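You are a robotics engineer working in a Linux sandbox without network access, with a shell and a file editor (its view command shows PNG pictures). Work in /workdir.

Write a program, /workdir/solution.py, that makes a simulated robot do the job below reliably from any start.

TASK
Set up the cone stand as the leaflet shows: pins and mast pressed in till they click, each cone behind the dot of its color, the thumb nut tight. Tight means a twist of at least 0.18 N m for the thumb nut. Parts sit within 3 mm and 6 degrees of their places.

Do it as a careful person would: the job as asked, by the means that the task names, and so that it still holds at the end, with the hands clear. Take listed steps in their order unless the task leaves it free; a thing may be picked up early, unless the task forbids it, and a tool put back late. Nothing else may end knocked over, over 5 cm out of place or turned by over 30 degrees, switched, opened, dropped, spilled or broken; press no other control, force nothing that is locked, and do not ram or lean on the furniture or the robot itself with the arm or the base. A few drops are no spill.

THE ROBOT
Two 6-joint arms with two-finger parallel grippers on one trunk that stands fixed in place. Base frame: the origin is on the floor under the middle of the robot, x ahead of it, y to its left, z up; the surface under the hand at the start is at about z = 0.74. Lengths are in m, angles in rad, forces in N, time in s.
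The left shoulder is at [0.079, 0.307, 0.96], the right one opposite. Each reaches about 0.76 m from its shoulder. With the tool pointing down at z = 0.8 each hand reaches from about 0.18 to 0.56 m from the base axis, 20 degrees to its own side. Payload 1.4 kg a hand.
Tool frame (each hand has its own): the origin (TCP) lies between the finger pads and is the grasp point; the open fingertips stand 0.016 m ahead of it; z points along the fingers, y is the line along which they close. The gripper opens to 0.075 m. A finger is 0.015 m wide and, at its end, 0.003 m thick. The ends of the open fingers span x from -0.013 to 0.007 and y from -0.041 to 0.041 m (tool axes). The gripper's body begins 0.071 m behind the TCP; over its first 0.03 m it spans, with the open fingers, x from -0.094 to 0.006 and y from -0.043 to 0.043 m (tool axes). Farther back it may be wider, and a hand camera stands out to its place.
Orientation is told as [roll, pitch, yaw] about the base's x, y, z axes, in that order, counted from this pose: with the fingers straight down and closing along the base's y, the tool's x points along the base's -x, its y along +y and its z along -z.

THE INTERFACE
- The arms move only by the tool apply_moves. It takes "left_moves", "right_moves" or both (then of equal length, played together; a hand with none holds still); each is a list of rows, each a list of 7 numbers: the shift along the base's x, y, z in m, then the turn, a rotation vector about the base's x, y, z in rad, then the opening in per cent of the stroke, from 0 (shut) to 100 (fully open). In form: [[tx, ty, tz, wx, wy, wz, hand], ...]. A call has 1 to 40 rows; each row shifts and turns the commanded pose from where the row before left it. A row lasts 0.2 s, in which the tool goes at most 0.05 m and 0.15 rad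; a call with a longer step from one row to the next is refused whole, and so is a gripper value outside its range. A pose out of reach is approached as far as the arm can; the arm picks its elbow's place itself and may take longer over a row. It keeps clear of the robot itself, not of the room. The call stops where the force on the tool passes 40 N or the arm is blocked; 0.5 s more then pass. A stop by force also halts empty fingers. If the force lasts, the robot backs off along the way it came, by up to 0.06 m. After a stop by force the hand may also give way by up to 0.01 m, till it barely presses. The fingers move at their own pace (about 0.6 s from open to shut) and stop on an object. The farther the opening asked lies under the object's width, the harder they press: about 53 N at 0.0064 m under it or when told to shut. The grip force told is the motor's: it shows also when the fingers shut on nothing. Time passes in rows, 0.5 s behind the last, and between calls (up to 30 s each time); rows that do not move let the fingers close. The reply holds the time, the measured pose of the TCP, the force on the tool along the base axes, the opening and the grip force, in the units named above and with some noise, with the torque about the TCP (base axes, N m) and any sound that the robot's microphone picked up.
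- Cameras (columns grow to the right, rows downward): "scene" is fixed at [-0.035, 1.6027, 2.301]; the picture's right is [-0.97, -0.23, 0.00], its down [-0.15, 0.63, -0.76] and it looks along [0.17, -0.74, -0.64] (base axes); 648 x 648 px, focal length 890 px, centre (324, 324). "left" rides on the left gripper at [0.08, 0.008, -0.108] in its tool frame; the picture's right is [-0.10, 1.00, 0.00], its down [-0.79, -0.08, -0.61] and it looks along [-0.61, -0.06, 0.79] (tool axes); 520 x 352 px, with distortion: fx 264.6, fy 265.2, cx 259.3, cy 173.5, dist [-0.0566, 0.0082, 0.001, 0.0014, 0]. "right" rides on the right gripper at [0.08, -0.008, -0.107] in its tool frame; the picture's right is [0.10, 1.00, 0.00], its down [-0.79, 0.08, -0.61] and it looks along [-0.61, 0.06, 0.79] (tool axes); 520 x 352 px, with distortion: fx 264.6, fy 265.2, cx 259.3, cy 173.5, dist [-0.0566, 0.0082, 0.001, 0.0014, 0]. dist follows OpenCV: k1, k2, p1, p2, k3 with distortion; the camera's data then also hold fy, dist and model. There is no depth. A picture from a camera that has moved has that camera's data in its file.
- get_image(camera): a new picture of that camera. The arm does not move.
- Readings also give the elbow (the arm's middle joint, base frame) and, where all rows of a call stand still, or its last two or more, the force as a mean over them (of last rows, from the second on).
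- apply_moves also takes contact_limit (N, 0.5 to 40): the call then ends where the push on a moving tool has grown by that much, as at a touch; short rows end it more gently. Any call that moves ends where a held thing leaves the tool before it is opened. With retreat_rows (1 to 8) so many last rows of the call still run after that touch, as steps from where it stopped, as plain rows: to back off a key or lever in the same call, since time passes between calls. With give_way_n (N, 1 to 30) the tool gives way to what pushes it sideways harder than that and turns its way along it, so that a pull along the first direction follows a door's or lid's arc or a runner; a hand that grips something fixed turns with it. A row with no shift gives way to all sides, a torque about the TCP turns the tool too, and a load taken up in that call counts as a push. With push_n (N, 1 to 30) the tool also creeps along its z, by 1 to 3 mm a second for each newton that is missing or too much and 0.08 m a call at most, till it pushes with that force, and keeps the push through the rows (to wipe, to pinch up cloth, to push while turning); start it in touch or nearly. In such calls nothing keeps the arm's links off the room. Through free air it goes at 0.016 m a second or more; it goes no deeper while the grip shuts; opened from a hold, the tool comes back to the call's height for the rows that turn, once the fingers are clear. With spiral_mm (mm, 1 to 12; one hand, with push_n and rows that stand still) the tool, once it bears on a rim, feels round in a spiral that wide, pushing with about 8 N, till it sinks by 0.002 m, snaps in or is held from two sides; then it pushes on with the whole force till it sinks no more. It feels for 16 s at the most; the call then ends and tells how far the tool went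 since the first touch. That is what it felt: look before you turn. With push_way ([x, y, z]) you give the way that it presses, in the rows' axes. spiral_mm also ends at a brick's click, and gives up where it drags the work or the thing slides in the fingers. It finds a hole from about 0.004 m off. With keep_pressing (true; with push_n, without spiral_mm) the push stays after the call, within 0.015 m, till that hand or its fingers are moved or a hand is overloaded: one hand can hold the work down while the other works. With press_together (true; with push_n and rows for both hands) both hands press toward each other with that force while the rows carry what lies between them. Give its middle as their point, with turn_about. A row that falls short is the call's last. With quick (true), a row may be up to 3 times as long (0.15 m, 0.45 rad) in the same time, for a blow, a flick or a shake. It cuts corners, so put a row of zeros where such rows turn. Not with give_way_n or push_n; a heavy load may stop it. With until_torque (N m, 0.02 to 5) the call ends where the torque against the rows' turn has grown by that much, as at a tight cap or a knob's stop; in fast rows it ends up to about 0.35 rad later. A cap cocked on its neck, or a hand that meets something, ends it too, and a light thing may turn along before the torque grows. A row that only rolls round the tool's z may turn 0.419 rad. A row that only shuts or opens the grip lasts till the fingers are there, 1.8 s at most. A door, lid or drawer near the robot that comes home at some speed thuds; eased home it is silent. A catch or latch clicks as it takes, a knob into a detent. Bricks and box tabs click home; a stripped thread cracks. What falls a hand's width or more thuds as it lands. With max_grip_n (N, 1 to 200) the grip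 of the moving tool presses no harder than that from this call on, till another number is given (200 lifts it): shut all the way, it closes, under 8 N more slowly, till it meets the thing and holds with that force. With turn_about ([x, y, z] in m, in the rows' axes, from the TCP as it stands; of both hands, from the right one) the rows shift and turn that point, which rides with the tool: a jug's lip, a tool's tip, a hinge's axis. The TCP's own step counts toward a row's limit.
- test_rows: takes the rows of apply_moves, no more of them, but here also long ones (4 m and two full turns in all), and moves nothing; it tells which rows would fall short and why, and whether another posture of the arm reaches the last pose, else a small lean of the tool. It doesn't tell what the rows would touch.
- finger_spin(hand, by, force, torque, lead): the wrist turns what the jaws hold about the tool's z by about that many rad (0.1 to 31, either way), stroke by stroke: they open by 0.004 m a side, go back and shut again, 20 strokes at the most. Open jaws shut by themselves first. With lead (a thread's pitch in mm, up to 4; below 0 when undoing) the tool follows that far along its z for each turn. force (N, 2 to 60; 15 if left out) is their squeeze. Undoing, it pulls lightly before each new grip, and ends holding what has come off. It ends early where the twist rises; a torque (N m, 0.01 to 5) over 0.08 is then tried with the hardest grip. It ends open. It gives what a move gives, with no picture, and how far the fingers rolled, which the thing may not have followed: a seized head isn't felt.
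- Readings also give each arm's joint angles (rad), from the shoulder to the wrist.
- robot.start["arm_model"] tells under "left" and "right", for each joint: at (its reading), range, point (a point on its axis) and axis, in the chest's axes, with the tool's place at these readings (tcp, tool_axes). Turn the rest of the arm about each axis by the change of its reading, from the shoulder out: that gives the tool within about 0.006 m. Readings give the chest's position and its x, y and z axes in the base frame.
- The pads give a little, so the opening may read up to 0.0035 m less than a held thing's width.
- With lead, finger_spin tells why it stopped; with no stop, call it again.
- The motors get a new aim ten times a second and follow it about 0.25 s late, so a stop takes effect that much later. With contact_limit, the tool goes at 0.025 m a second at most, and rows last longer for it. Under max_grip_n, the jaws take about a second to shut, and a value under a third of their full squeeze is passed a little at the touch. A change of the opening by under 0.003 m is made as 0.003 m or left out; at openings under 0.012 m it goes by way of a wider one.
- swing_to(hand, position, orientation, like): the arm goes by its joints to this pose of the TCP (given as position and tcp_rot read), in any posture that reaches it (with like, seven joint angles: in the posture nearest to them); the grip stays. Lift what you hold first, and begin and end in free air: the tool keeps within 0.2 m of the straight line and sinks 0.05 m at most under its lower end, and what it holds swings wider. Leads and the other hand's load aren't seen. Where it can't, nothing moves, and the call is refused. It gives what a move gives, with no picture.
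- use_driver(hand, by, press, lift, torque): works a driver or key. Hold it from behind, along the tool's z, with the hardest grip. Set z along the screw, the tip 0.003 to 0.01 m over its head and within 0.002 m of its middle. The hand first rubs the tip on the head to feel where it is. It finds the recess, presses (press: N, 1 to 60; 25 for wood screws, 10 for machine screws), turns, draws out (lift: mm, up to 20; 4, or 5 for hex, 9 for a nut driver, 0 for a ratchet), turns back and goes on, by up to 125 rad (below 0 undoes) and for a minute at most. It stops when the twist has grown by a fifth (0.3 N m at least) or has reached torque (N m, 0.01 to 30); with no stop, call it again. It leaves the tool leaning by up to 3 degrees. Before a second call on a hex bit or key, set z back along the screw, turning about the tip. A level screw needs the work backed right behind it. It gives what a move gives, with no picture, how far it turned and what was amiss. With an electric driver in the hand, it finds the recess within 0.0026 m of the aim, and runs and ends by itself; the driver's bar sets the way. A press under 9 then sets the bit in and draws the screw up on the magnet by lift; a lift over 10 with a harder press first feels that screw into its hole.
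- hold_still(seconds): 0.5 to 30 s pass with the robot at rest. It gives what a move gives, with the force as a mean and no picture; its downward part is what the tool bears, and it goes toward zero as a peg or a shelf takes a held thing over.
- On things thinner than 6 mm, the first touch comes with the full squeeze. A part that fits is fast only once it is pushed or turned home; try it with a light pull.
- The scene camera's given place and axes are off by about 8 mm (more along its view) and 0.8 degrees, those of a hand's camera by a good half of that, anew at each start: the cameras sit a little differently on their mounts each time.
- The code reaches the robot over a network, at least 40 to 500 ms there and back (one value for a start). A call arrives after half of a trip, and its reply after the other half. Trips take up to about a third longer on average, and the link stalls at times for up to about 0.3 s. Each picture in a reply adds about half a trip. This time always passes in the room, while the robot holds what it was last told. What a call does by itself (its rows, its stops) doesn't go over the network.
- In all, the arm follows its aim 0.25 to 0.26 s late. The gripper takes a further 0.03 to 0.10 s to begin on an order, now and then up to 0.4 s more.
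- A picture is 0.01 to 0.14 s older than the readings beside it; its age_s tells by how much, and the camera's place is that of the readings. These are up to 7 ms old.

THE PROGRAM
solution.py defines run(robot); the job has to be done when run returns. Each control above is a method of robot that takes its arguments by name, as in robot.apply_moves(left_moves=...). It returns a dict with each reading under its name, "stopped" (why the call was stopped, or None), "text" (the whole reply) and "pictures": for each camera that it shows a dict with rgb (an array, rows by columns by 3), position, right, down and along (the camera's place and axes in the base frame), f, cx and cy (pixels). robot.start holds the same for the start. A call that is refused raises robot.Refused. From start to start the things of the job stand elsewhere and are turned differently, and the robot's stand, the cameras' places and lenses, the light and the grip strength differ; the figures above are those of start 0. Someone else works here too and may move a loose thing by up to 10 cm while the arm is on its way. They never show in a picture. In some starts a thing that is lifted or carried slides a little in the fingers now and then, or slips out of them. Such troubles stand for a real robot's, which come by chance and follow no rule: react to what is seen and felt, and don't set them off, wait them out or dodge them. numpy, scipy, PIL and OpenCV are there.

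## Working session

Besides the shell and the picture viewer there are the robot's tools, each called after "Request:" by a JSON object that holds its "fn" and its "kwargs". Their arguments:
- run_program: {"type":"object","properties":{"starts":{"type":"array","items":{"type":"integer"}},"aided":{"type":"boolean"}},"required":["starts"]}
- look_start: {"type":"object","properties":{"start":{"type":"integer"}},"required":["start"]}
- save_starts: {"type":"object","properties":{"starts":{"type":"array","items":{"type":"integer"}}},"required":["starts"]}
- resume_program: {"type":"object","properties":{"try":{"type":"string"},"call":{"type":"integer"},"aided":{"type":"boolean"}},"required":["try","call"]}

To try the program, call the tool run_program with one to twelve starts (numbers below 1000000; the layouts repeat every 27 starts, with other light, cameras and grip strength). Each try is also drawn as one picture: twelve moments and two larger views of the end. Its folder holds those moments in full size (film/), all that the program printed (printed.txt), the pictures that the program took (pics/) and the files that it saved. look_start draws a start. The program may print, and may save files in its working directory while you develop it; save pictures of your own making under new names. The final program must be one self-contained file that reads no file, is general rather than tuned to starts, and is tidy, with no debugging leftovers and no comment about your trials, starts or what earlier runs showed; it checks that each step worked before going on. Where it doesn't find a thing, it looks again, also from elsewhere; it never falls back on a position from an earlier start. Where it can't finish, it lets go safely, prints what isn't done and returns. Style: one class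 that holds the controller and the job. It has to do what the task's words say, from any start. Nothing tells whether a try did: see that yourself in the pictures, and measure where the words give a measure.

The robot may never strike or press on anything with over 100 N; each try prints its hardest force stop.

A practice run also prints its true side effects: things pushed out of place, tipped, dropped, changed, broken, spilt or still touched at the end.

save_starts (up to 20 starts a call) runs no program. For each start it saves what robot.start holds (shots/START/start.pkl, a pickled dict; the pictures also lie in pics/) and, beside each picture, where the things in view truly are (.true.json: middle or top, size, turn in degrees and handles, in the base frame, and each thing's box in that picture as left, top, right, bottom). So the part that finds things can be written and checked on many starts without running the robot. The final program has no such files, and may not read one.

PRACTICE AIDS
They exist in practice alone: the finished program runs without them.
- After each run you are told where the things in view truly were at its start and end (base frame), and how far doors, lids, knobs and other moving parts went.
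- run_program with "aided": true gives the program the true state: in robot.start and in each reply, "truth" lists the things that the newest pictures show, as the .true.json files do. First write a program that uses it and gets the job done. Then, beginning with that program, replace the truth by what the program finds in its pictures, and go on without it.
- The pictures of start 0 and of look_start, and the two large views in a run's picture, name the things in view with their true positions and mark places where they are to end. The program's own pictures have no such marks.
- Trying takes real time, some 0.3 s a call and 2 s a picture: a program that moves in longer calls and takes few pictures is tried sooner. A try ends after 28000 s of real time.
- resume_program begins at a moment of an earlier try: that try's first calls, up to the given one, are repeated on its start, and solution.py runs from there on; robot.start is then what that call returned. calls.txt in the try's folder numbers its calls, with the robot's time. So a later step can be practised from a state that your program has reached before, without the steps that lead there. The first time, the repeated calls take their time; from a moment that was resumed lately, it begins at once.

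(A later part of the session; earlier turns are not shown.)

View /workdir/v/a.png

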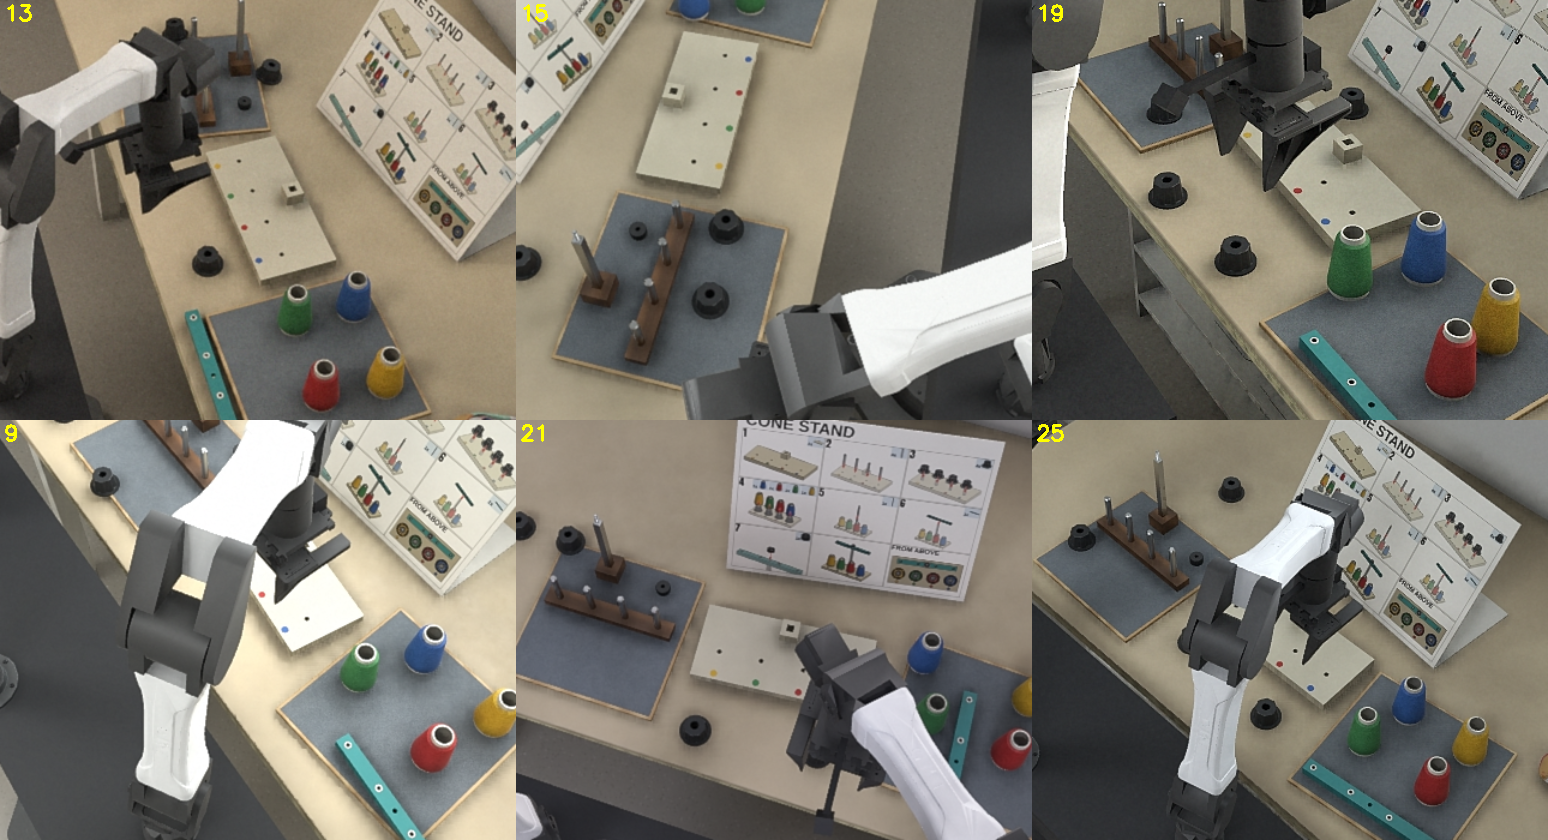

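```bash
cd /workdir && ls && wc -l src/*.py
```

```text
__pycache__
a2.py
a3.py
a4.py
a5.py
a6.py
cal.pkl
cam.py
dev.py
dump.py
dump.txt
dump2.py
e1.py
e2.py
e3.py
e4.py
e5.py
e6.py
ed.py
kin.py
lg.sh
lib.py
mk.sh
mont.py
off.py
old
pics
runs
shots
shots.py
sm.py
solution.py
src
start0
t1.py
t10.py
t11.py
t12.py
t13.py
t14.py
t15.py
t16.py
t17.py
t18.py
t19.py
t2.py
t20.py
t21.py
t22.py
t23.py
t24.py
t25.py
t26.py
t27.py
t28.py
t29.py
t3.py
t30.py
t31.py
t32.py
t33.py
t34.py
t35.py
t4.py
t5.py
t6.py
t7.py
t8.py
t9.py
v
vw.py
x1.py
x2.py
x3.py
x4.py
x5.py
x6.py
xl.py
   270 src/a_geo.py
   318 src/b_vis.py
   319 src/c_parts.py
   447 src/d_ctl.py
   234 src/e_see.py
   179 src/f_plan.py
   465 src/g_job.py
  2232 total
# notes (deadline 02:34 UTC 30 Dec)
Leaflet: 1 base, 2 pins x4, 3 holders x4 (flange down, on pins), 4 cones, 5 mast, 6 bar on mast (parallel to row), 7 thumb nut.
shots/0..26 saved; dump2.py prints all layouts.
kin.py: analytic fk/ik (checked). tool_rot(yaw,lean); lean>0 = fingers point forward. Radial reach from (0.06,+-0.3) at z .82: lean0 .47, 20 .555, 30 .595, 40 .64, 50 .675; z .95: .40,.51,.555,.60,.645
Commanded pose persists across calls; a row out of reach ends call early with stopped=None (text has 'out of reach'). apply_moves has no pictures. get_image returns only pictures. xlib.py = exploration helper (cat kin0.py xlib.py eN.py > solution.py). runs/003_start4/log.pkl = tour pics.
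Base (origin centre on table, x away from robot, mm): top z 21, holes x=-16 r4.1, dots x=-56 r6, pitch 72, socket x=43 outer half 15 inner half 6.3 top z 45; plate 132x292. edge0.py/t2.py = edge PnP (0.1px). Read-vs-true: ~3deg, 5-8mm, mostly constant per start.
runs/004_start6,11/log.pkl: finger pics (tag finger) + calibration poses (tag cal). Base is loose & may be moved by 'someone' early (start 11: +55mm).
Joints: backlash-like deadband mrad ~[5,14,11,11,9,8]; decaying dither (8 rows, 1.5x) gives ~0.7mm. Real time ~0.7 s per sim s, 2 starts ran in parallel.
'arm would meet the other arm' also cuts a call short (cmd pose then = where it got to).
```

```bash
cd /workdir && cat src/a_geo.py src/c_parts.py src/d_ctl.py
```

```text
"""Sets up the cone stand: pins, holders, cones, mast, guide bar and thumb nut.

The arms' readings are off by millimetres and degrees, so the hand cameras do the measuring.
Each camera is first tied to its fingers, then both arms are calibrated on the stand's base, and
every part is found by fitting its outline to the edges in a picture.  Poses are 4 x 4 matrices.
"""
import functools
import itertools
import math
import re
from types import SimpleNamespace as Record

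import cv2
import numpy as np
from scipy.linalg import block_diag
from scipy.ndimage import distance_transform_edt
from scipy.spatial.transform import Rotation

MM = 0.001
DEG = math.pi / 180
UP = np.array([0.0, 0.0, 1.0])
TABLE, TRAY, RIM = 0.74, 0.748, 0.755   # heights of the table, a tray's floor and its rim

# ------------------------------------------------------------------------------------ poses


def turn(vector):
    """Rotation matrix of a rotation vector."""
    return cv2.Rodrigues(np.asarray(vector, float))[0]


def turn_of(matrix):
    """Rotation vector of a rotation matrix."""
    return Rotation.from_matrix(matrix[:3, :3]).as_rotvec()


def pose(position=(0, 0, 0), rotation=np.eye(3)):
    result = np.eye(4)
    result[:3, :3], result[:3, 3] = rotation, position
    return result


def shift(x=0.0, y=0.0, z=0.0):
    return pose((x, y, z))


def spin(angle):
    return pose(rotation=turn(UP * angle))


def on_table(x, y, yaw):
    return shift(x, y, TABLE) @ spin(yaw)


def nudge(step):
    """Pose of a six-vector: a shift and a rotation vector."""
    return pose(step[:3], turn(step[3:]))


def gap(start, end):
    """The six-vector that leads from one pose to another, in the first one's axes."""
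    between = inverse(start) @ end
    return np.r_[between[:3, 3], turn_of(between)]


def inverse(frame):
    return pose(-frame[:3, 3] @ frame[:3, :3], frame[:3, :3].T)


def carry(frame, points):
    return np.asarray(points) @ frame[:3, :3].T + frame[:3, 3]


def place_of(frame):
    return frame[:3, 3]


def heading(frame):
    return math.atan2(frame[1, 0], frame[0, 0])


def tilt_of(frame):
    return math.acos(min(1.0, frame[2, 2]))


def wrap(angle, period=2 * math.pi):
    return (angle + period / 2) % period - period / 2


def norm(vectors):
    return np.linalg.norm(vectors, axis=-1)


def unit(vectors):
    return vectors / (norm(vectors)[..., None] + 1e-12)


def skew(v):
    return np.array([[0, -v[2], v[1]], [v[2], 0, -v[0]], [-v[1], v[0], 0]])


def transport(frame):
    """Matrix that turns a six-vector in a frame's axes into one in its parent's axes."""
    rotation = frame[:3, :3]
    return np.block([[rotation, skew(frame[:3, 3]) @ rotation], [np.zeros((3, 3)), rotation]])


def spread(*sigmas):
    return np.diag(np.square(sigmas))


FINGERS_DOWN = np.diag([-1.0, 1.0, -1.0])


def hand_pose(position, yaw, lean):
    """Tool pose that faces along yaw, with the fingers leaning forward from straight down."""
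    return pose(position, turn(UP * yaw) @ turn([0, -lean, 0]) @ FINGERS_DOWN)


# -------------------------------------------------------------------------------------- arm

SHOULDER_OUT, UPPER_ARM, FOREARM, WRIST = 0.02, 0.264, (0.245, 0.06), 0.074
WRIST_TO_TOOL = np.array([0.044, 0.0, 0.1663])
TOOL_AXES = np.array([[0, 0, 1.0], [0, 1, 0], [-1, 0, 0]])
JOINT_LOW = np.array([-2.0, -1.535, 0.035, -1.535, 0.035, -2.059])
JOINT_HIGH = np.array([2.0, 2.059, 3.054, 1.535, 3.106, 2.059])
JOINT_LAG = np.array([6, 13, 10, 10, 10, 8]) * 1e-3   # how far friction keeps each joint behind
JOINT_STIFFNESS = np.array([80, 80, 80, 10, 10, 10.0])
# An arm's errors, and how large they may be: the joints' offsets, three joints' sag under the arm's
# weight, the tool's six-vector and the shoulder's shift.
ARM_ERRORS = np.r_[15, 20, 12, 50, 40, 50, 3, 3, 3, 2, 1, 3, 8, 4, 12, 30, 30, 30] * 1e-3


def shoulder(side):
    """Where the first joint's axis is; side is 1 for the right arm and -1 for the left."""
    return np.array([0.06, -0.3 * side, 0.96])


def rest_pose(side):
    return hand_pose((0.24, -0.45 * side, 1.03), -0.6 * side, 20 * DEG)


def forward(side, q):
    """Tool pose, joint places and joint axes for six joint angles."""
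    first = turn((0, 0, side * q[0]))
    upper = first @ turn((0, q[1], 0))
    fore = upper @ turn((0, q[2] - math.pi / 2, 0))
    wrist = fore @ turn((0, q[3], 0))
    swung = wrist @ turn((0, 0, side * (math.pi / 2 - q[4])))
    tool = swung @ turn((side * q[5], 0, 0)) @ TOOL_AXES
    places = np.cumsum([shoulder(side), SHOULDER_OUT * first[:, 0], UPPER_ARM * upper[:, 2],
                        fore @ (FOREARM[0], 0, FOREARM[1]), WRIST * wrist[:, 0], 0 * UP], axis=0)
    axes = np.array([side * UP, *[first[:, 1]] * 3, -side * wrist[:, 2], side * swung[:, 0]])
    return pose(places[5] + tool @ WRIST_TO_TOOL, tool), places, axes


def backward(side, tool):
    """Joint angles for a tool pose, or None if it is too far."""
    wrist = carry(tool, -WRIST_TO_TOOL) - shoulder(side)
    swing = math.atan2(wrist[1], wrist[0])
    m = turn((0, 0, -swing)) @ tool[:3, :3] @ TOOL_AXES.T
    pitch = math.atan2(-m[2, 0], m[0, 0])
    out = math.hypot(wrist[0], wrist[1]) - SHOULDER_OUT - WRIST * math.cos(pitch)
    up = wrist[2] + WRIST * math.sin(pitch)
    fore = math.hypot(*FOREARM)
    cosine = (out * out + up * up - UPPER_ARM ** 2 - fore ** 2) / (2 * UPPER_ARM * fore)
    if abs(cosine) > 1:
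        return None
    bend = math.acos(cosine)
    q2 = math.atan2(out, up) - math.atan2(fore * math.sin(bend), UPPER_ARM + fore * cosine)
    q3 = bend + math.atan2(FOREARM[1], FOREARM[0])
    return np.array([side * swing, q2, q3, pitch - q2 - q3 + math.pi / 2,
                     math.pi / 2 - side * math.asin(max(-1.0, min(1.0, m[1, 0]))),
                     side * math.atan2(-m[1, 2], m[1, 1])])


def joint_room(q):
    """How far the joints are from their ends and the elbow from being stretched."""
    if q is None:
        return -1.0
    return min((q - JOINT_LOW).min(), (JOINT_HIGH - q).min(), (q[2] - 0.4) / 3)


def lead_for(side, q, point, force):
    """How far the command must lead the soft joints for them to put a force on a point."""
    _, places, axes = forward(side, q)
    return (np.cross(point - places, force) * axes).sum(1) / JOINT_STIFFNESS


def weight_torques(q):
    """Rough torque of the arm's own weight on the shoulder, elbow and wrist."""
    fore = q[1] + q[2] - math.pi / 2
    wrist = 1.6 * math.cos(fore + q[3])
    elbow = wrist + 4.5 * math.cos(fore - 0.24)
    return np.array([elbow + 7.6 * math.sin(q[1]), elbow, wrist])


def joint_errors(errors, q):
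    """True minus read joint angles."""
    return errors[:6] + np.r_[0, errors[6:9] * weight_torques(q), 0, 0]


def true_tool(side, errors, q):
    return pose(errors[15:]) @ forward(side, q + joint_errors(errors, q))[0] @ nudge(errors[9:15])


def arm_doubt(side):
    """The covariance of an arm's errors, given that straight ahead they move the TCP by little."""
    tool = hand_pose(shoulder(side) + (0.3, 0, -0.08), 0, 0)
    q = backward(side, tool)
    slopes = np.array([place_of(true_tool(side, 1e-5 * axis, q) - tool) for axis in np.eye(18)]) / 1e-5
    return np.linalg.inv(spread(*1 / ARM_ERRORS) + slopes @ slopes.T / (3 * MM) ** 2)


def read_joints(side, errors, tool):
    """The joint readings at which the tool truly has this pose, or None."""
    true = backward(side, pose(-errors[15:]) @ tool @ inverse(nudge(errors[9:15])))
    if true is None:
        return None
    return true - joint_errors(errors, true - errors[:6])


# -------------------------------------------------------------------------------- clearance

FINGER_BALLS = 24


@functools.lru_cache(64)
def hand_balls(opening):
    """Balls (x, y, z, radius) in the tool frame that fill the fingers, gripper and camera."""
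    finger = [(4, 1.5, 13, 3), (-4, 1.5, 13, 3), (3, 3, 0, 4), (-12, 3, 0, 4), (2, 5, -15, 6),
              (-25, 5, -15, 6), (-2, 9, -35, 10), (-22, 9, -35, 10), (-40, 7, -35, 8),
              (-6, 14, -58, 15), (-32, 14, -58, 15), (-58, 12, -58, 14)]
    balls = [(x, s * (y + opening / MM / 2), z, r) for x, y, z, r in finger for s in (-1, 1)]
    balls += [(x, y, -85, 20) for x in (-12, -44, -76) for y in (-28, 0, 28)]
    balls += [(-44, 0, -125, 35), (-44, 0, -165, 38), (-95, 0, -165, 35)]
    balls += [(x, 0, -118, 9) for x in (0, 20, 40, 60)] + [(88, 0, -118, 19)]
    return np.array(balls) * MM


def block(frame, half_x, half_y, radius, low, high):
    """An upright obstacle with a rounded rectangle as its footprint."""
    return [*frame[:2, 3], heading(frame), half_x, half_y, radius, low, high]


def floor(height):
    return block(shift(0.6), 0.45, 1.2, 0.0, 0.6, height)


def clearance(balls, blocks):
    """Least distance from any of the balls to any of the blocks."""
    x, y, yaw, half_x, half_y, radius, low, high = np.asarray(blocks).T
    dx, dy, z = balls[:, :1] - x, balls[:, 1:2] - y, balls[:, 2:3]
    along = np.maximum(abs(dx * np.cos(yaw) + dy * np.sin(yaw)) - half_x, 0)
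    across = np.maximum(abs(dy * np.cos(yaw) - dx * np.sin(yaw)) - half_y, 0)
    beside, above = np.hypot(along, across) - radius, np.maximum(low - z, z - high)
    outside = np.hypot(np.maximum(beside, 0), np.maximum(above, 0))
    return (outside + np.minimum(np.maximum(beside, above), 0) - balls[:, 3:]).min()


def apart(balls, others):
    """Least distance between two sets of balls."""
    return (norm(balls[:, None, :3] - others[:, :3]) - balls[:, 3:] - others[:, 3]).min()


def limb_balls(side, q):
    """Balls along the forearm and the hand, as wide as the robot keeps its arms apart."""
    flange, places, _ = forward(side, q)
    line = [*np.linspace(places[2], places[3], 7), *np.linspace(places[4], carry(flange, (-0.044, 0, -0.09)), 4)]
    return np.c_[line, np.full(len(line), 0.075)]

# ------------------------------------------------------------------------------------ parts
# A part's frame lies in the middle of its underside, with z up; the bar runs along its y.

# The stacked convex pieces of each kind: half x, half y, lower and upper radius, low, high (mm).
SHAPES = {'pin': [(0, 0, 4, 4, 0, 12), (0, 0, 6, 6, 12, 79), (0, 0, 6, 4, 79, 82)],
          'mast': [(6, 6, 0, 0, 0, 169), (0, 0, 2.8, 2.8, 169, 190)],
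          'holder': [(0, 0, 26.5, 26.5, 0, 3.7), (0, 0, 21.2, 17.6, 3.7, 30)],
          'cone': [(0, 0, 27.3, 20.4, 9, 75), (0, 0, 14.3, 14.3, 75, 86)],
          'bar': [(11, 122, 0, 0, 0, 16)],
          'nut': [(0, 0, 12.9, 12.9, 0, 15)],
          'rack': [(15, 115, 0, 0, 0, 16)],
          'block': [(20, 20, 0, 0, 0, 30)],
          'base': [(66, 146, 0, 0, 0, 21)],
          'socket': [(15, 15, 0, 0, 0, 24)]}
# Circles on a kind's top: y, radius (mm) and shade.
RINGS = {'pin': [(0, 4, -1)], 'holder': [(0, 6.7, 1)], 'cone': [(0, 11.9, 1)], 'nut': [(0, 3.4, 1)],
         'bar': [(y, 5, -1) for y in (-108, -36, 36, 108)] + [(0, 3.3, 1)]}
SHADES = {'holder': 1, 'nut': 1}
SUNK = {('pin', 'rack'): 11.9, ('pin', 'base'): 11.9, ('mast', 'rack'): 30, ('mast', 'base'): 24}
RACK_SEATS = {'pin': [shift(0, y, 0.004) for y in (0.09, 0.03, -0.03, -0.09)], 'mast': [shift(0.08, 0.03)]}


def piece_corners(half_x, half_y, lower, upper, low, high):
    count = 32 if lower else 4
    angles = (np.arange(count) + 0.5) * 2 * math.pi / count
    out = np.c_[np.cos(angles), np.sin(angles)]
    return np.vstack([np.c_[np.sign(out) * (half_x, half_y) + radius * out, np.full(count, z)]
                      for radius, z in ((lower, low), (upper, high))]) * MM


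def creases(piece, eye, spacing):
    """The edges between a box's top and its sides, where both faces show well from an eye."""
    middle, half = piece.mean(0), np.ptp(piece, axis=0) / 2
    corner, beyond = middle + np.sign(eye - middle) * half, abs(eye - middle) - half
    rows = []
    for along, across in ((0, 1), (1, 0)):
        if min(beyond[2] * half[across], beyond[across] * half[2]) > 0.75 * spacing * norm(corner - eye):
            end = corner - 2 * (corner - middle) * np.eye(3)[along]
            rows.append(line(corner, end, int(norm(np.cross(end - corner, unit(corner + end - 2 * eye))) / spacing)))
    return rows


def silhouette(kind):
    """The outline of a kind as seen from an eye: its rings, and its pieces' rims and creases."""
    pieces = [piece_corners(*piece) for piece in SHAPES[kind]]
    top = SHAPES[kind][-1][-1] * MM

    def outline(eye):
        ahead = unit(UP * top / 2 - eye)
        across = unit(np.cross(ahead, (0.123, 0.456, 0.789)))
        spacing = norm(UP * top / 2 - eye) / 130

        def flat(points):
            return (points - eye) @ np.c_[np.cross(ahead, across), across] / np.maximum(
                (points - eye) @ ahead, 1e-3)[:, None]

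        rims = [piece[cv2.convexHull(np.float32(100 * flat(piece)), returnPoints=False)[:, 0]]
                for piece in pieces]
        rings = [(np.array([0, y * MM, top]), radius * MM, shade) for y, radius, shade in RINGS.get(kind, ())
                 if eye[2] - top > 0.15 * norm(eye)]
        rows = [arc(centre, radius, int(5 * radius / spacing) + 1, shade) for centre, radius, shade in rings]
        rows += [row for piece in pieces if len(piece) == 8 for row in creases(piece, eye, spacing)]
        for rim in rims:
            edges = np.roll(rim, -1, 0) - rim
            lengths = norm(np.cross(edges, unit(rim - eye)))
            ends = np.cumsum(lengths)
            at = np.arange(spacing / 2, ends[-1], spacing)
            index = np.searchsorted(ends, at)
            points = rim[index] + edges[index] * (1 - (ends[index] - at) / lengths[index])[:, None]
            free = np.minimum(ends[index] - at, at - ends[index] + lengths[index]) > (
                0.5 * spacing * (len(rim) < 9))
            for centre, radius, _ in rings:
                free &= norm(points - centre) > 1.05 * radius
            for other in rims:
                if other is not rim:
                    walls = unit(np.cross(other - eye, np.roll(other, -1, 0) - eye))
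                    free &= ((points - eye) @ walls.T).max(1) > 0.4 * spacing
            rows.append(np.c_[points, unit(edges[index]), np.full(len(at), SHADES.get(kind, 0))][free])
        return np.vstack(rows)

    return outline


def filling(kind):
    """Balls (x, y, z, radius) that fill a kind."""
    balls = []
    for half_x, half_y, radius, _, low, high in SHAPES[kind]:
        size = min(half_x + radius, (high - low) / 2, 12)
        inner = piece_corners(max(half_x - size, 0), 0, max(radius - size, 1e-3), 0, 0, 0)[:32:4] / MM
        balls += [(x, y + along, z, size) for x, y, _ in np.unique(inner.round(1) + 0.0, axis=0)
                  for along in np.linspace(-1, 1, 1 + half_y // 10) * max(half_y - size, 0)
                  for z in np.linspace(low + size, high - size, max(1, int((high - low) / size / 1.5)))]
    return np.array(balls) * MM


OUTLINES = {kind: silhouette(kind) for kind in SHAPES}
HULLS = {kind: np.vstack([piece_corners(*piece) for piece in SHAPES[kind]]) for kind in SHAPES}
< truncated lines 369-751 >
...e air.  In touch with something, pushes gives each row's further lead.
        """
        lead, aims = np.clip(self.aimed_joints(hand) - hand.q - self.droop(hand, hand.q), -hand.lag, hand.lag), []
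        for before, q in zip([hand.q] + path, path):
            lead = np.clip(lead + 8 * (q - before), -hand.lag, hand.lag)
            aims.append(q + lead + self.droop(hand, q))
        distance = norm(path[-1] - hand.q)
        stop = self.send(hand, aims if pushes is None else np.add(aims, pushes), quick)
        self.check_hold(hand)
        if pushes is None:
            if stop:
                raise RuntimeError(f'the {hand.name} arm was stopped ({stop})')
            miss = np.clip(path[-1] - hand.q, -0.03, 0.03) * (abs(lead) == hand.lag)
            hand.sag = hand.sag + (0.7 if distance > 0.4 else 0.5) * miss
            hand.lag = np.clip(hand.lag + 0.1 * miss * np.sign(lead), 0.5 * JOINT_LAG, 1.6 * JOINT_LAG)

    def slide(self, hand, goal, step=0.012):
        """Moves the tool straight to a pose in free air."""
        self.follow(hand, self.straight(hand, self.tool(hand), goal, step))

    def stroke(self, hand, goal):
        """Lifts the tool and lowers it to a pose, every joint from the same side each time."""
        q, top = self.joints_for(hand, goal), shift(z=0.007) @ goal
        way = self.joints_for(hand, top) - q
        way = np.where(abs(way) > 0.004, np.sign(way), 1) * np.maximum(abs(way), 0.008)
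        rise = shift(z=max(0.0, top[2, 3] - self.tool(hand)[2, 3])) @ self.tool(hand)
        self.follow(hand, self.straight(hand, self.tool(hand), rise, 0.006) + self.straight(hand, rise, top, 0.012)[:-1]
                    + [q + share * way for share in (1, 1, 0.6, 0.25, 0)])

    def bear(self, hand, goal, point, forces, wiggle=0.0, quick=False):
        """Moves toward a pose while a point in the tool's frame pushes with one force a row."""
        path = self.straight(hand, self.tool(hand), goal, 0.006)
        path += path[-1:] * (len(forces) - len(path))
        forces = [forces[0]] * (len(path) - len(forces)) + list(forces)
        self.follow(hand, path, [lead_for(hand.side, path[-1], carry(goal, point), force)
                                 + wiggle * hand.lag * (1, 1, -1, 1, 1, 1) * (-1) ** k * (k < len(path) - 1)
                                 for k, force in enumerate(forces)], quick)

    # ---- paths

    def part_blocks(self, without=()):
        """All parts that are known and not held."""
        return [piece for part in self.parts if part.frame is not None and part.hand is None
                and part not in without for piece in blocks_of(part)]

    def blocks(self, without=()):
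        return TRUNK + self.clutter + self.part_blocks(without)

    def gauge(self, hand, others=None):
        """A function that tells the room round an arm at given joint angles.

        It counts the table, all known things, and the other arm now or at other joint angles.
        """
        other = self.other(hand)
        others = [other.q] if others is None else others
        blocks = np.array(self.blocks() + [floor(self.ceiling)])
        body = np.vstack([self.balls(other, q) for q in others])
        limbs = np.vstack([limb_balls(other.side, q) for q in others])

        def room(q):
            balls = self.balls(hand, q)
            return min(clearance(balls, blocks), apart(balls, body), apart(limb_balls(hand.side, q), limbs))

        return room

    def balls(self, hand, q, opening=None, load=True):
        """Balls that fill the hand, its load and the forearm; the fingers come first."""
        errors = self.state[hand.span]
        flange, places, _ = forward(hand.side, q + joint_errors(errors, q))
        own = hand_balls(hand.opening if opening is None else opening)
        if load and hand.load is not None:
            own = np.vstack([own, balls_at(hand.load.grip, BALLS[hand.load.kind])])
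        arm = np.c_[np.linspace(places[2], places[3], 5), np.full(5, 0.045)]
        return np.vstack([balls_at(flange @ nudge(errors[9:15]), own), arm]) + (*errors[15:], 0)

    def route(self, hand, start, goal):
        """Joint-space corners of a path that keeps clear of all known things, or None."""
        room_at = self.gauge(hand)
        ends = [(self.balls(hand, q), room_at(q)) for q in (start, goal)]

        def travelled(a, b):
            return norm(a[:, :3] - b[:, :3]).max()

        def clear(a, b):
            count = int(travelled(self.balls(hand, a), self.balls(hand, b)) / 0.015) + 2
            for share in sorted(np.linspace(0, 1, count), key=lambda s: abs(s - 0.5)):
                balls = self.balls(hand, a + share * (b - a))
                need = min(0.025, *[room - 0.002 + 0.1 * travelled(balls, end) for end, room in ends])
                if room_at(a + share * (b - a)) < need:
                    return False
            return True

        def ways_out(q):
            tool = self.tool(hand, q)
            outward = unit((place_of(tool) - shoulder(hand.side)) * (1, 1, 0))
            corners = [self.joints(hand, pose(place_of(tool) + up * UP - back * outward,
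                                              turn(lean * np.cross(outward, UP)) @ tool[:3, :3]))
                       for up in (0.04, 0.09, 0.15, 0.22) for back in (-0.06, 0.0, 0.05, 0.12)
                       for lean in (0.0, 0.4)]
            return [q] + [c for c in corners if joint_room(c) > 0.03 and clear(q, c)]

        if clear(start, goal):
            return [goal]
        pairs = [(a, b) for ups in [ways_out(goal)] for a in ways_out(start) for b in ups]
        for a, b in sorted(pairs, key=lambda p: norm(p[0] - start) + norm(p[1] - p[0]) + norm(goal - p[1])):
            if clear(a, b):
                return [q for q in (a, b) if q is not start and q is not goal] + [goal]
        return None

    def travel(self, hand, goal):
        """Takes the tool to a pose through free air, by way of its rest if there is no shorter path."""
        end, rest = self.joints_for(hand, goal), self.joints_for(hand, rest_pose(hand.side))
        corners, path = self.route(hand, hand.q, end), []
        if corners is None:
            legs = self.route(hand, hand.q, rest), self.route(hand, rest, end)
            if None in legs:
                raise RuntimeError(f'no clear path for the {hand.name} arm')
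            corners = legs[0] + legs[1]
        for a, b in zip([hand.q] + corners, corners):
            path += self.leg(hand, a, b, 0.85 if hand.load else 1.0) + [b]
        self.follow(hand, path)

    def park(self, hand):
        if norm(place_of(self.tool(hand) - rest_pose(hand.side))) > 0.04:
            self.travel(hand, rest_pose(hand.side))

    # ---- cameras and calibration

    def look(self, hand):
        """A picture of a hand's camera, with the grippers marked as hiding what is behind them."""
        reply = self.robot.get_image(camera=hand.name)
        self.listen(reply)
        shot = make_shot(reply['pictures'][hand.name], self.tool(hand) @ hand.mount)
        other = self.other(hand)
        shot.hand, shot.q, shot.opening, shot.other = hand, hand.q, hand.opening, (other, other.q, other.opening)
        self.mark_gripper(shot)
        return shot

    def mark_gripper(self, shot):
        shot.camera = self.tool(shot.hand, shot.q) @ shot.hand.mount
        shot.hidden[:] = 0
        for hand, q, opening in ((shot.hand, shot.q, shot.opening), shot.other):
            for piece in gripper_pieces(opening):
                corners = carry(self.tool(hand, q), piece)
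                if hand is shot.hand or carry(inverse(shot.camera), corners)[:, 2].min() > 0.03:
                    cover(shot.hidden, shot, corners)

    def tie_camera(self, shot):
        """Finds the open fingers in a picture and so the camera's place on the hand."""
        hand, outline = shot.hand, finger_outline(shot.hand.side)
        view = shot, np.zeros_like(shot.hidden)
        start = best_shift([view], [self.tool(hand, shot.q)], outline, grid(MM, 0.015, 0.015, 0.015))
        fit = fit_outline(view, outline, start, spread(*[0.005] * 3, *[0.006] * 3))
        if fit.share > 0.7:
            hand.mount, hand.sample = inverse(fit.frame) @ shot.camera, shot
            self.mark_gripper(shot)

    def put(self, part, frame):
        """Notes where a part is, and with it all that sits in it."""
        part.frame = frame
        if frame is not None:
            part.last = place_of(frame)
        for child in self.parts:
            if child.parent is part:
                self.put(child, None if frame is None else frame @ child.seat)

    def forget(self, part):
        """Notes that a part, or the rack that holds it, is not where it was."""
        if part.parent is self.rack:
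            part = self.rack
        self.put(part, part.frame)
        self.put(part, None)
        part.parent = part.place = None
        part.done = False

    def masked(self, shot, subject=None):
        """The shot's mask with the known parts added that may hide the subject (None: any)."""
        hidden, eye = shot.hidden.copy(), place_of(shot.camera)
        for part in self.parts:
            if part.frame is None or part in (subject, self.base, self.socket):
                continue
            frame = self.tool(part.hand) @ part.grip if part.hand else part.frame
            corners = carry(frame, HULLS[part.kind])
            if subject is not None and not part.hand and part.parent is not subject and (
                    corners[:, 2].max() < subject.frame[2, 3] + 0.008 or part is subject.parent
                    or norm(frame[:2, 3] - eye[:2]) > norm(subject.frame[:2, 3] - eye[:2]) - 0.01):
                continue
            if carry(inverse(shot.camera), corners)[:, 2].min() > 0.01:
                cover(hidden, shot, corners, 3)
        return hidden

    def see_base(self, shot):
        """The base's pose as this picture shows it, or None.  It also improves the calibration."""
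        view, fit = (shot, self.masked(shot)), None
        if self.colours:
            start = best_shift([view], [self.base.frame], base_outline, grid(MM, 0.008, 0.008, 0))
            fit = fit_outline(view, base_outline, start, spread(0.004, 0.004, 0.002, 0.006, 0.006, 0.02))
        if fit is None or fit.share < 0.75 or fit.hits < 60:
            found = find_base(shot, self.colours)
            if found is None:
                return None
            if self.colours is None:
                self.state[-3:] = *found.frame[:2, 3], heading(found.frame)
            fit = fit_outline(view, base_outline, found.frame, spread(*[0.008] * 3, *[0.03] * 3))
            if fit.share < 0.65 or fit.hits < 60:
                return None
            self.colours = found.colours
        seen = inverse(shot.camera) @ fit.frame
        self.learn(shot, seen, fit.doubt)
        self.mark_gripper(shot)
        pixels = project(shot, carry(shot.camera @ seen, PLAIN))
        plain = in_view(shot, pixels, view[1])
        if plain.sum() > 8:
            cream = np.median(sample(shot.smooth, pixels)[plain], 0)
            shot.hand.cream = cream if shot.hand.cream is None else 0.8 * shot.hand.cream + 0.2 * cream
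        return shot.camera @ seen

    def learn(self, shot, seen, noise):
        """Kalman update of the arm's errors and the base's place from one sight of the base."""
        hand = shot.hand

        def miss(state):
            camera = true_tool(hand.side, state[hand.span], shot.q) @ hand.mount
            return gap(seen, inverse(camera) @ on_table(*state[-3:]))

        lever = transport(inverse(hand.mount @ seen))
        noise = 3 * noise + lever @ spread(*[0.7 * MM] * 3, *[0.003] * 3) @ lever.T
        for drift in (0.1 * MM, 0.05):
            doubt = self.doubt + spread(*[0] * 36, drift, drift, 5 * drift)
            state = self.state
            for _ in range(3):
                off = miss(state)
                slopes = np.array([miss(state + 1e-5 * axis) - off for axis in np.eye(39)]).T / 1e-5
                surprise = off + slopes @ (self.state - state)
                weight = np.linalg.inv(slopes @ doubt @ slopes.T + noise)
                gain = doubt @ slopes.T @ weight
                state = self.state - gain @ surprise
            if surprise @ weight @ surprise < 25:
                self.state, self.doubt = state, doubt - gain @ slopes @ doubt
                break
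        self.put(self.base, on_table(*self.state[-3:]))

    def view_poses(self, hand, target, distances, leans, turns, others=None):
        """Clear and reachable tool poses whose camera sees the target past the fingers."""
        room_at, away = self.gauge(hand, others), target - shoulder(hand.side)
        for distance, lean, angle in itertools.product(distances, leans, turns):
            tool = hand_pose(target, math.atan2(away[1], away[0]) + angle * DEG, lean * DEG)
            tool = tool @ pose(-place_of(hand.mount) - distance * SIGHT)
            q = self.joints(hand, tool)
            if joint_room(q) > 0.06 and room_at(q) > 0.025:
                yield tool

    def share_shown(self, hand, tool, points):
        """The share of some points that a hand's camera would show past its open fingers."""
        moved = carry(hand.sample.camera @ inverse(tool @ hand.mount), points)
        return in_view(hand.sample, project(hand.sample, moved)).mean()

    def high_view(self, hand, x, y, yaw, lean):
        """A picture from above everything; y and yaw are given as for the left hand."""
        self.travel(hand, hand_pose((x, -hand.side * y, 1.0), -hand.side * yaw * DEG, lean * DEG))
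        return self.look(hand)

    def seek_base(self, hand):
        """Looks for the base from above; at first this also ties the camera to the open fingers."""
        self.park(self.other(hand))
        for view in ((0.34, 0.1, -20, 12), (0.28, 0.1, -20, 2), (0.37, 0.1, -20, 24), (0.35, 0.0, -20, 16),
                     (0.27, 0.0, -10, 8), (0.3, 0.2, -45, 10)):
            shot = self.high_view(hand, *view)
            if hand.sample is None:
                self.tie_camera(shot)
            if hand.sample and self.see_base(shot) is not None:
                return
        raise RuntimeError(f'the {hand.name} camera does not find the base')

    def calibrate(self, hand, distances, count):
        """Looks at the base from several sides, and returns the shots."""
        views = [(tool, self.joints(hand, tool)) for tool in self.view_poses(
            hand, carry(self.base.frame, (-0.01, 0, BASE_TOP)), distances, (-5, 8, 20, 32), range(-60, 61, 20))]
        shots, used = [], []
        while views and len(shots) < count and len(used) < 2 * count:
            used.append(hand.q)
            self.travel(hand, max(views, key=lambda view: norm(np.array(used) - view[1]).min())[0])
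            shot = self.look(hand)
            if self.see_base(shot) is not None:
                shots.append(shot)
        return shots
```

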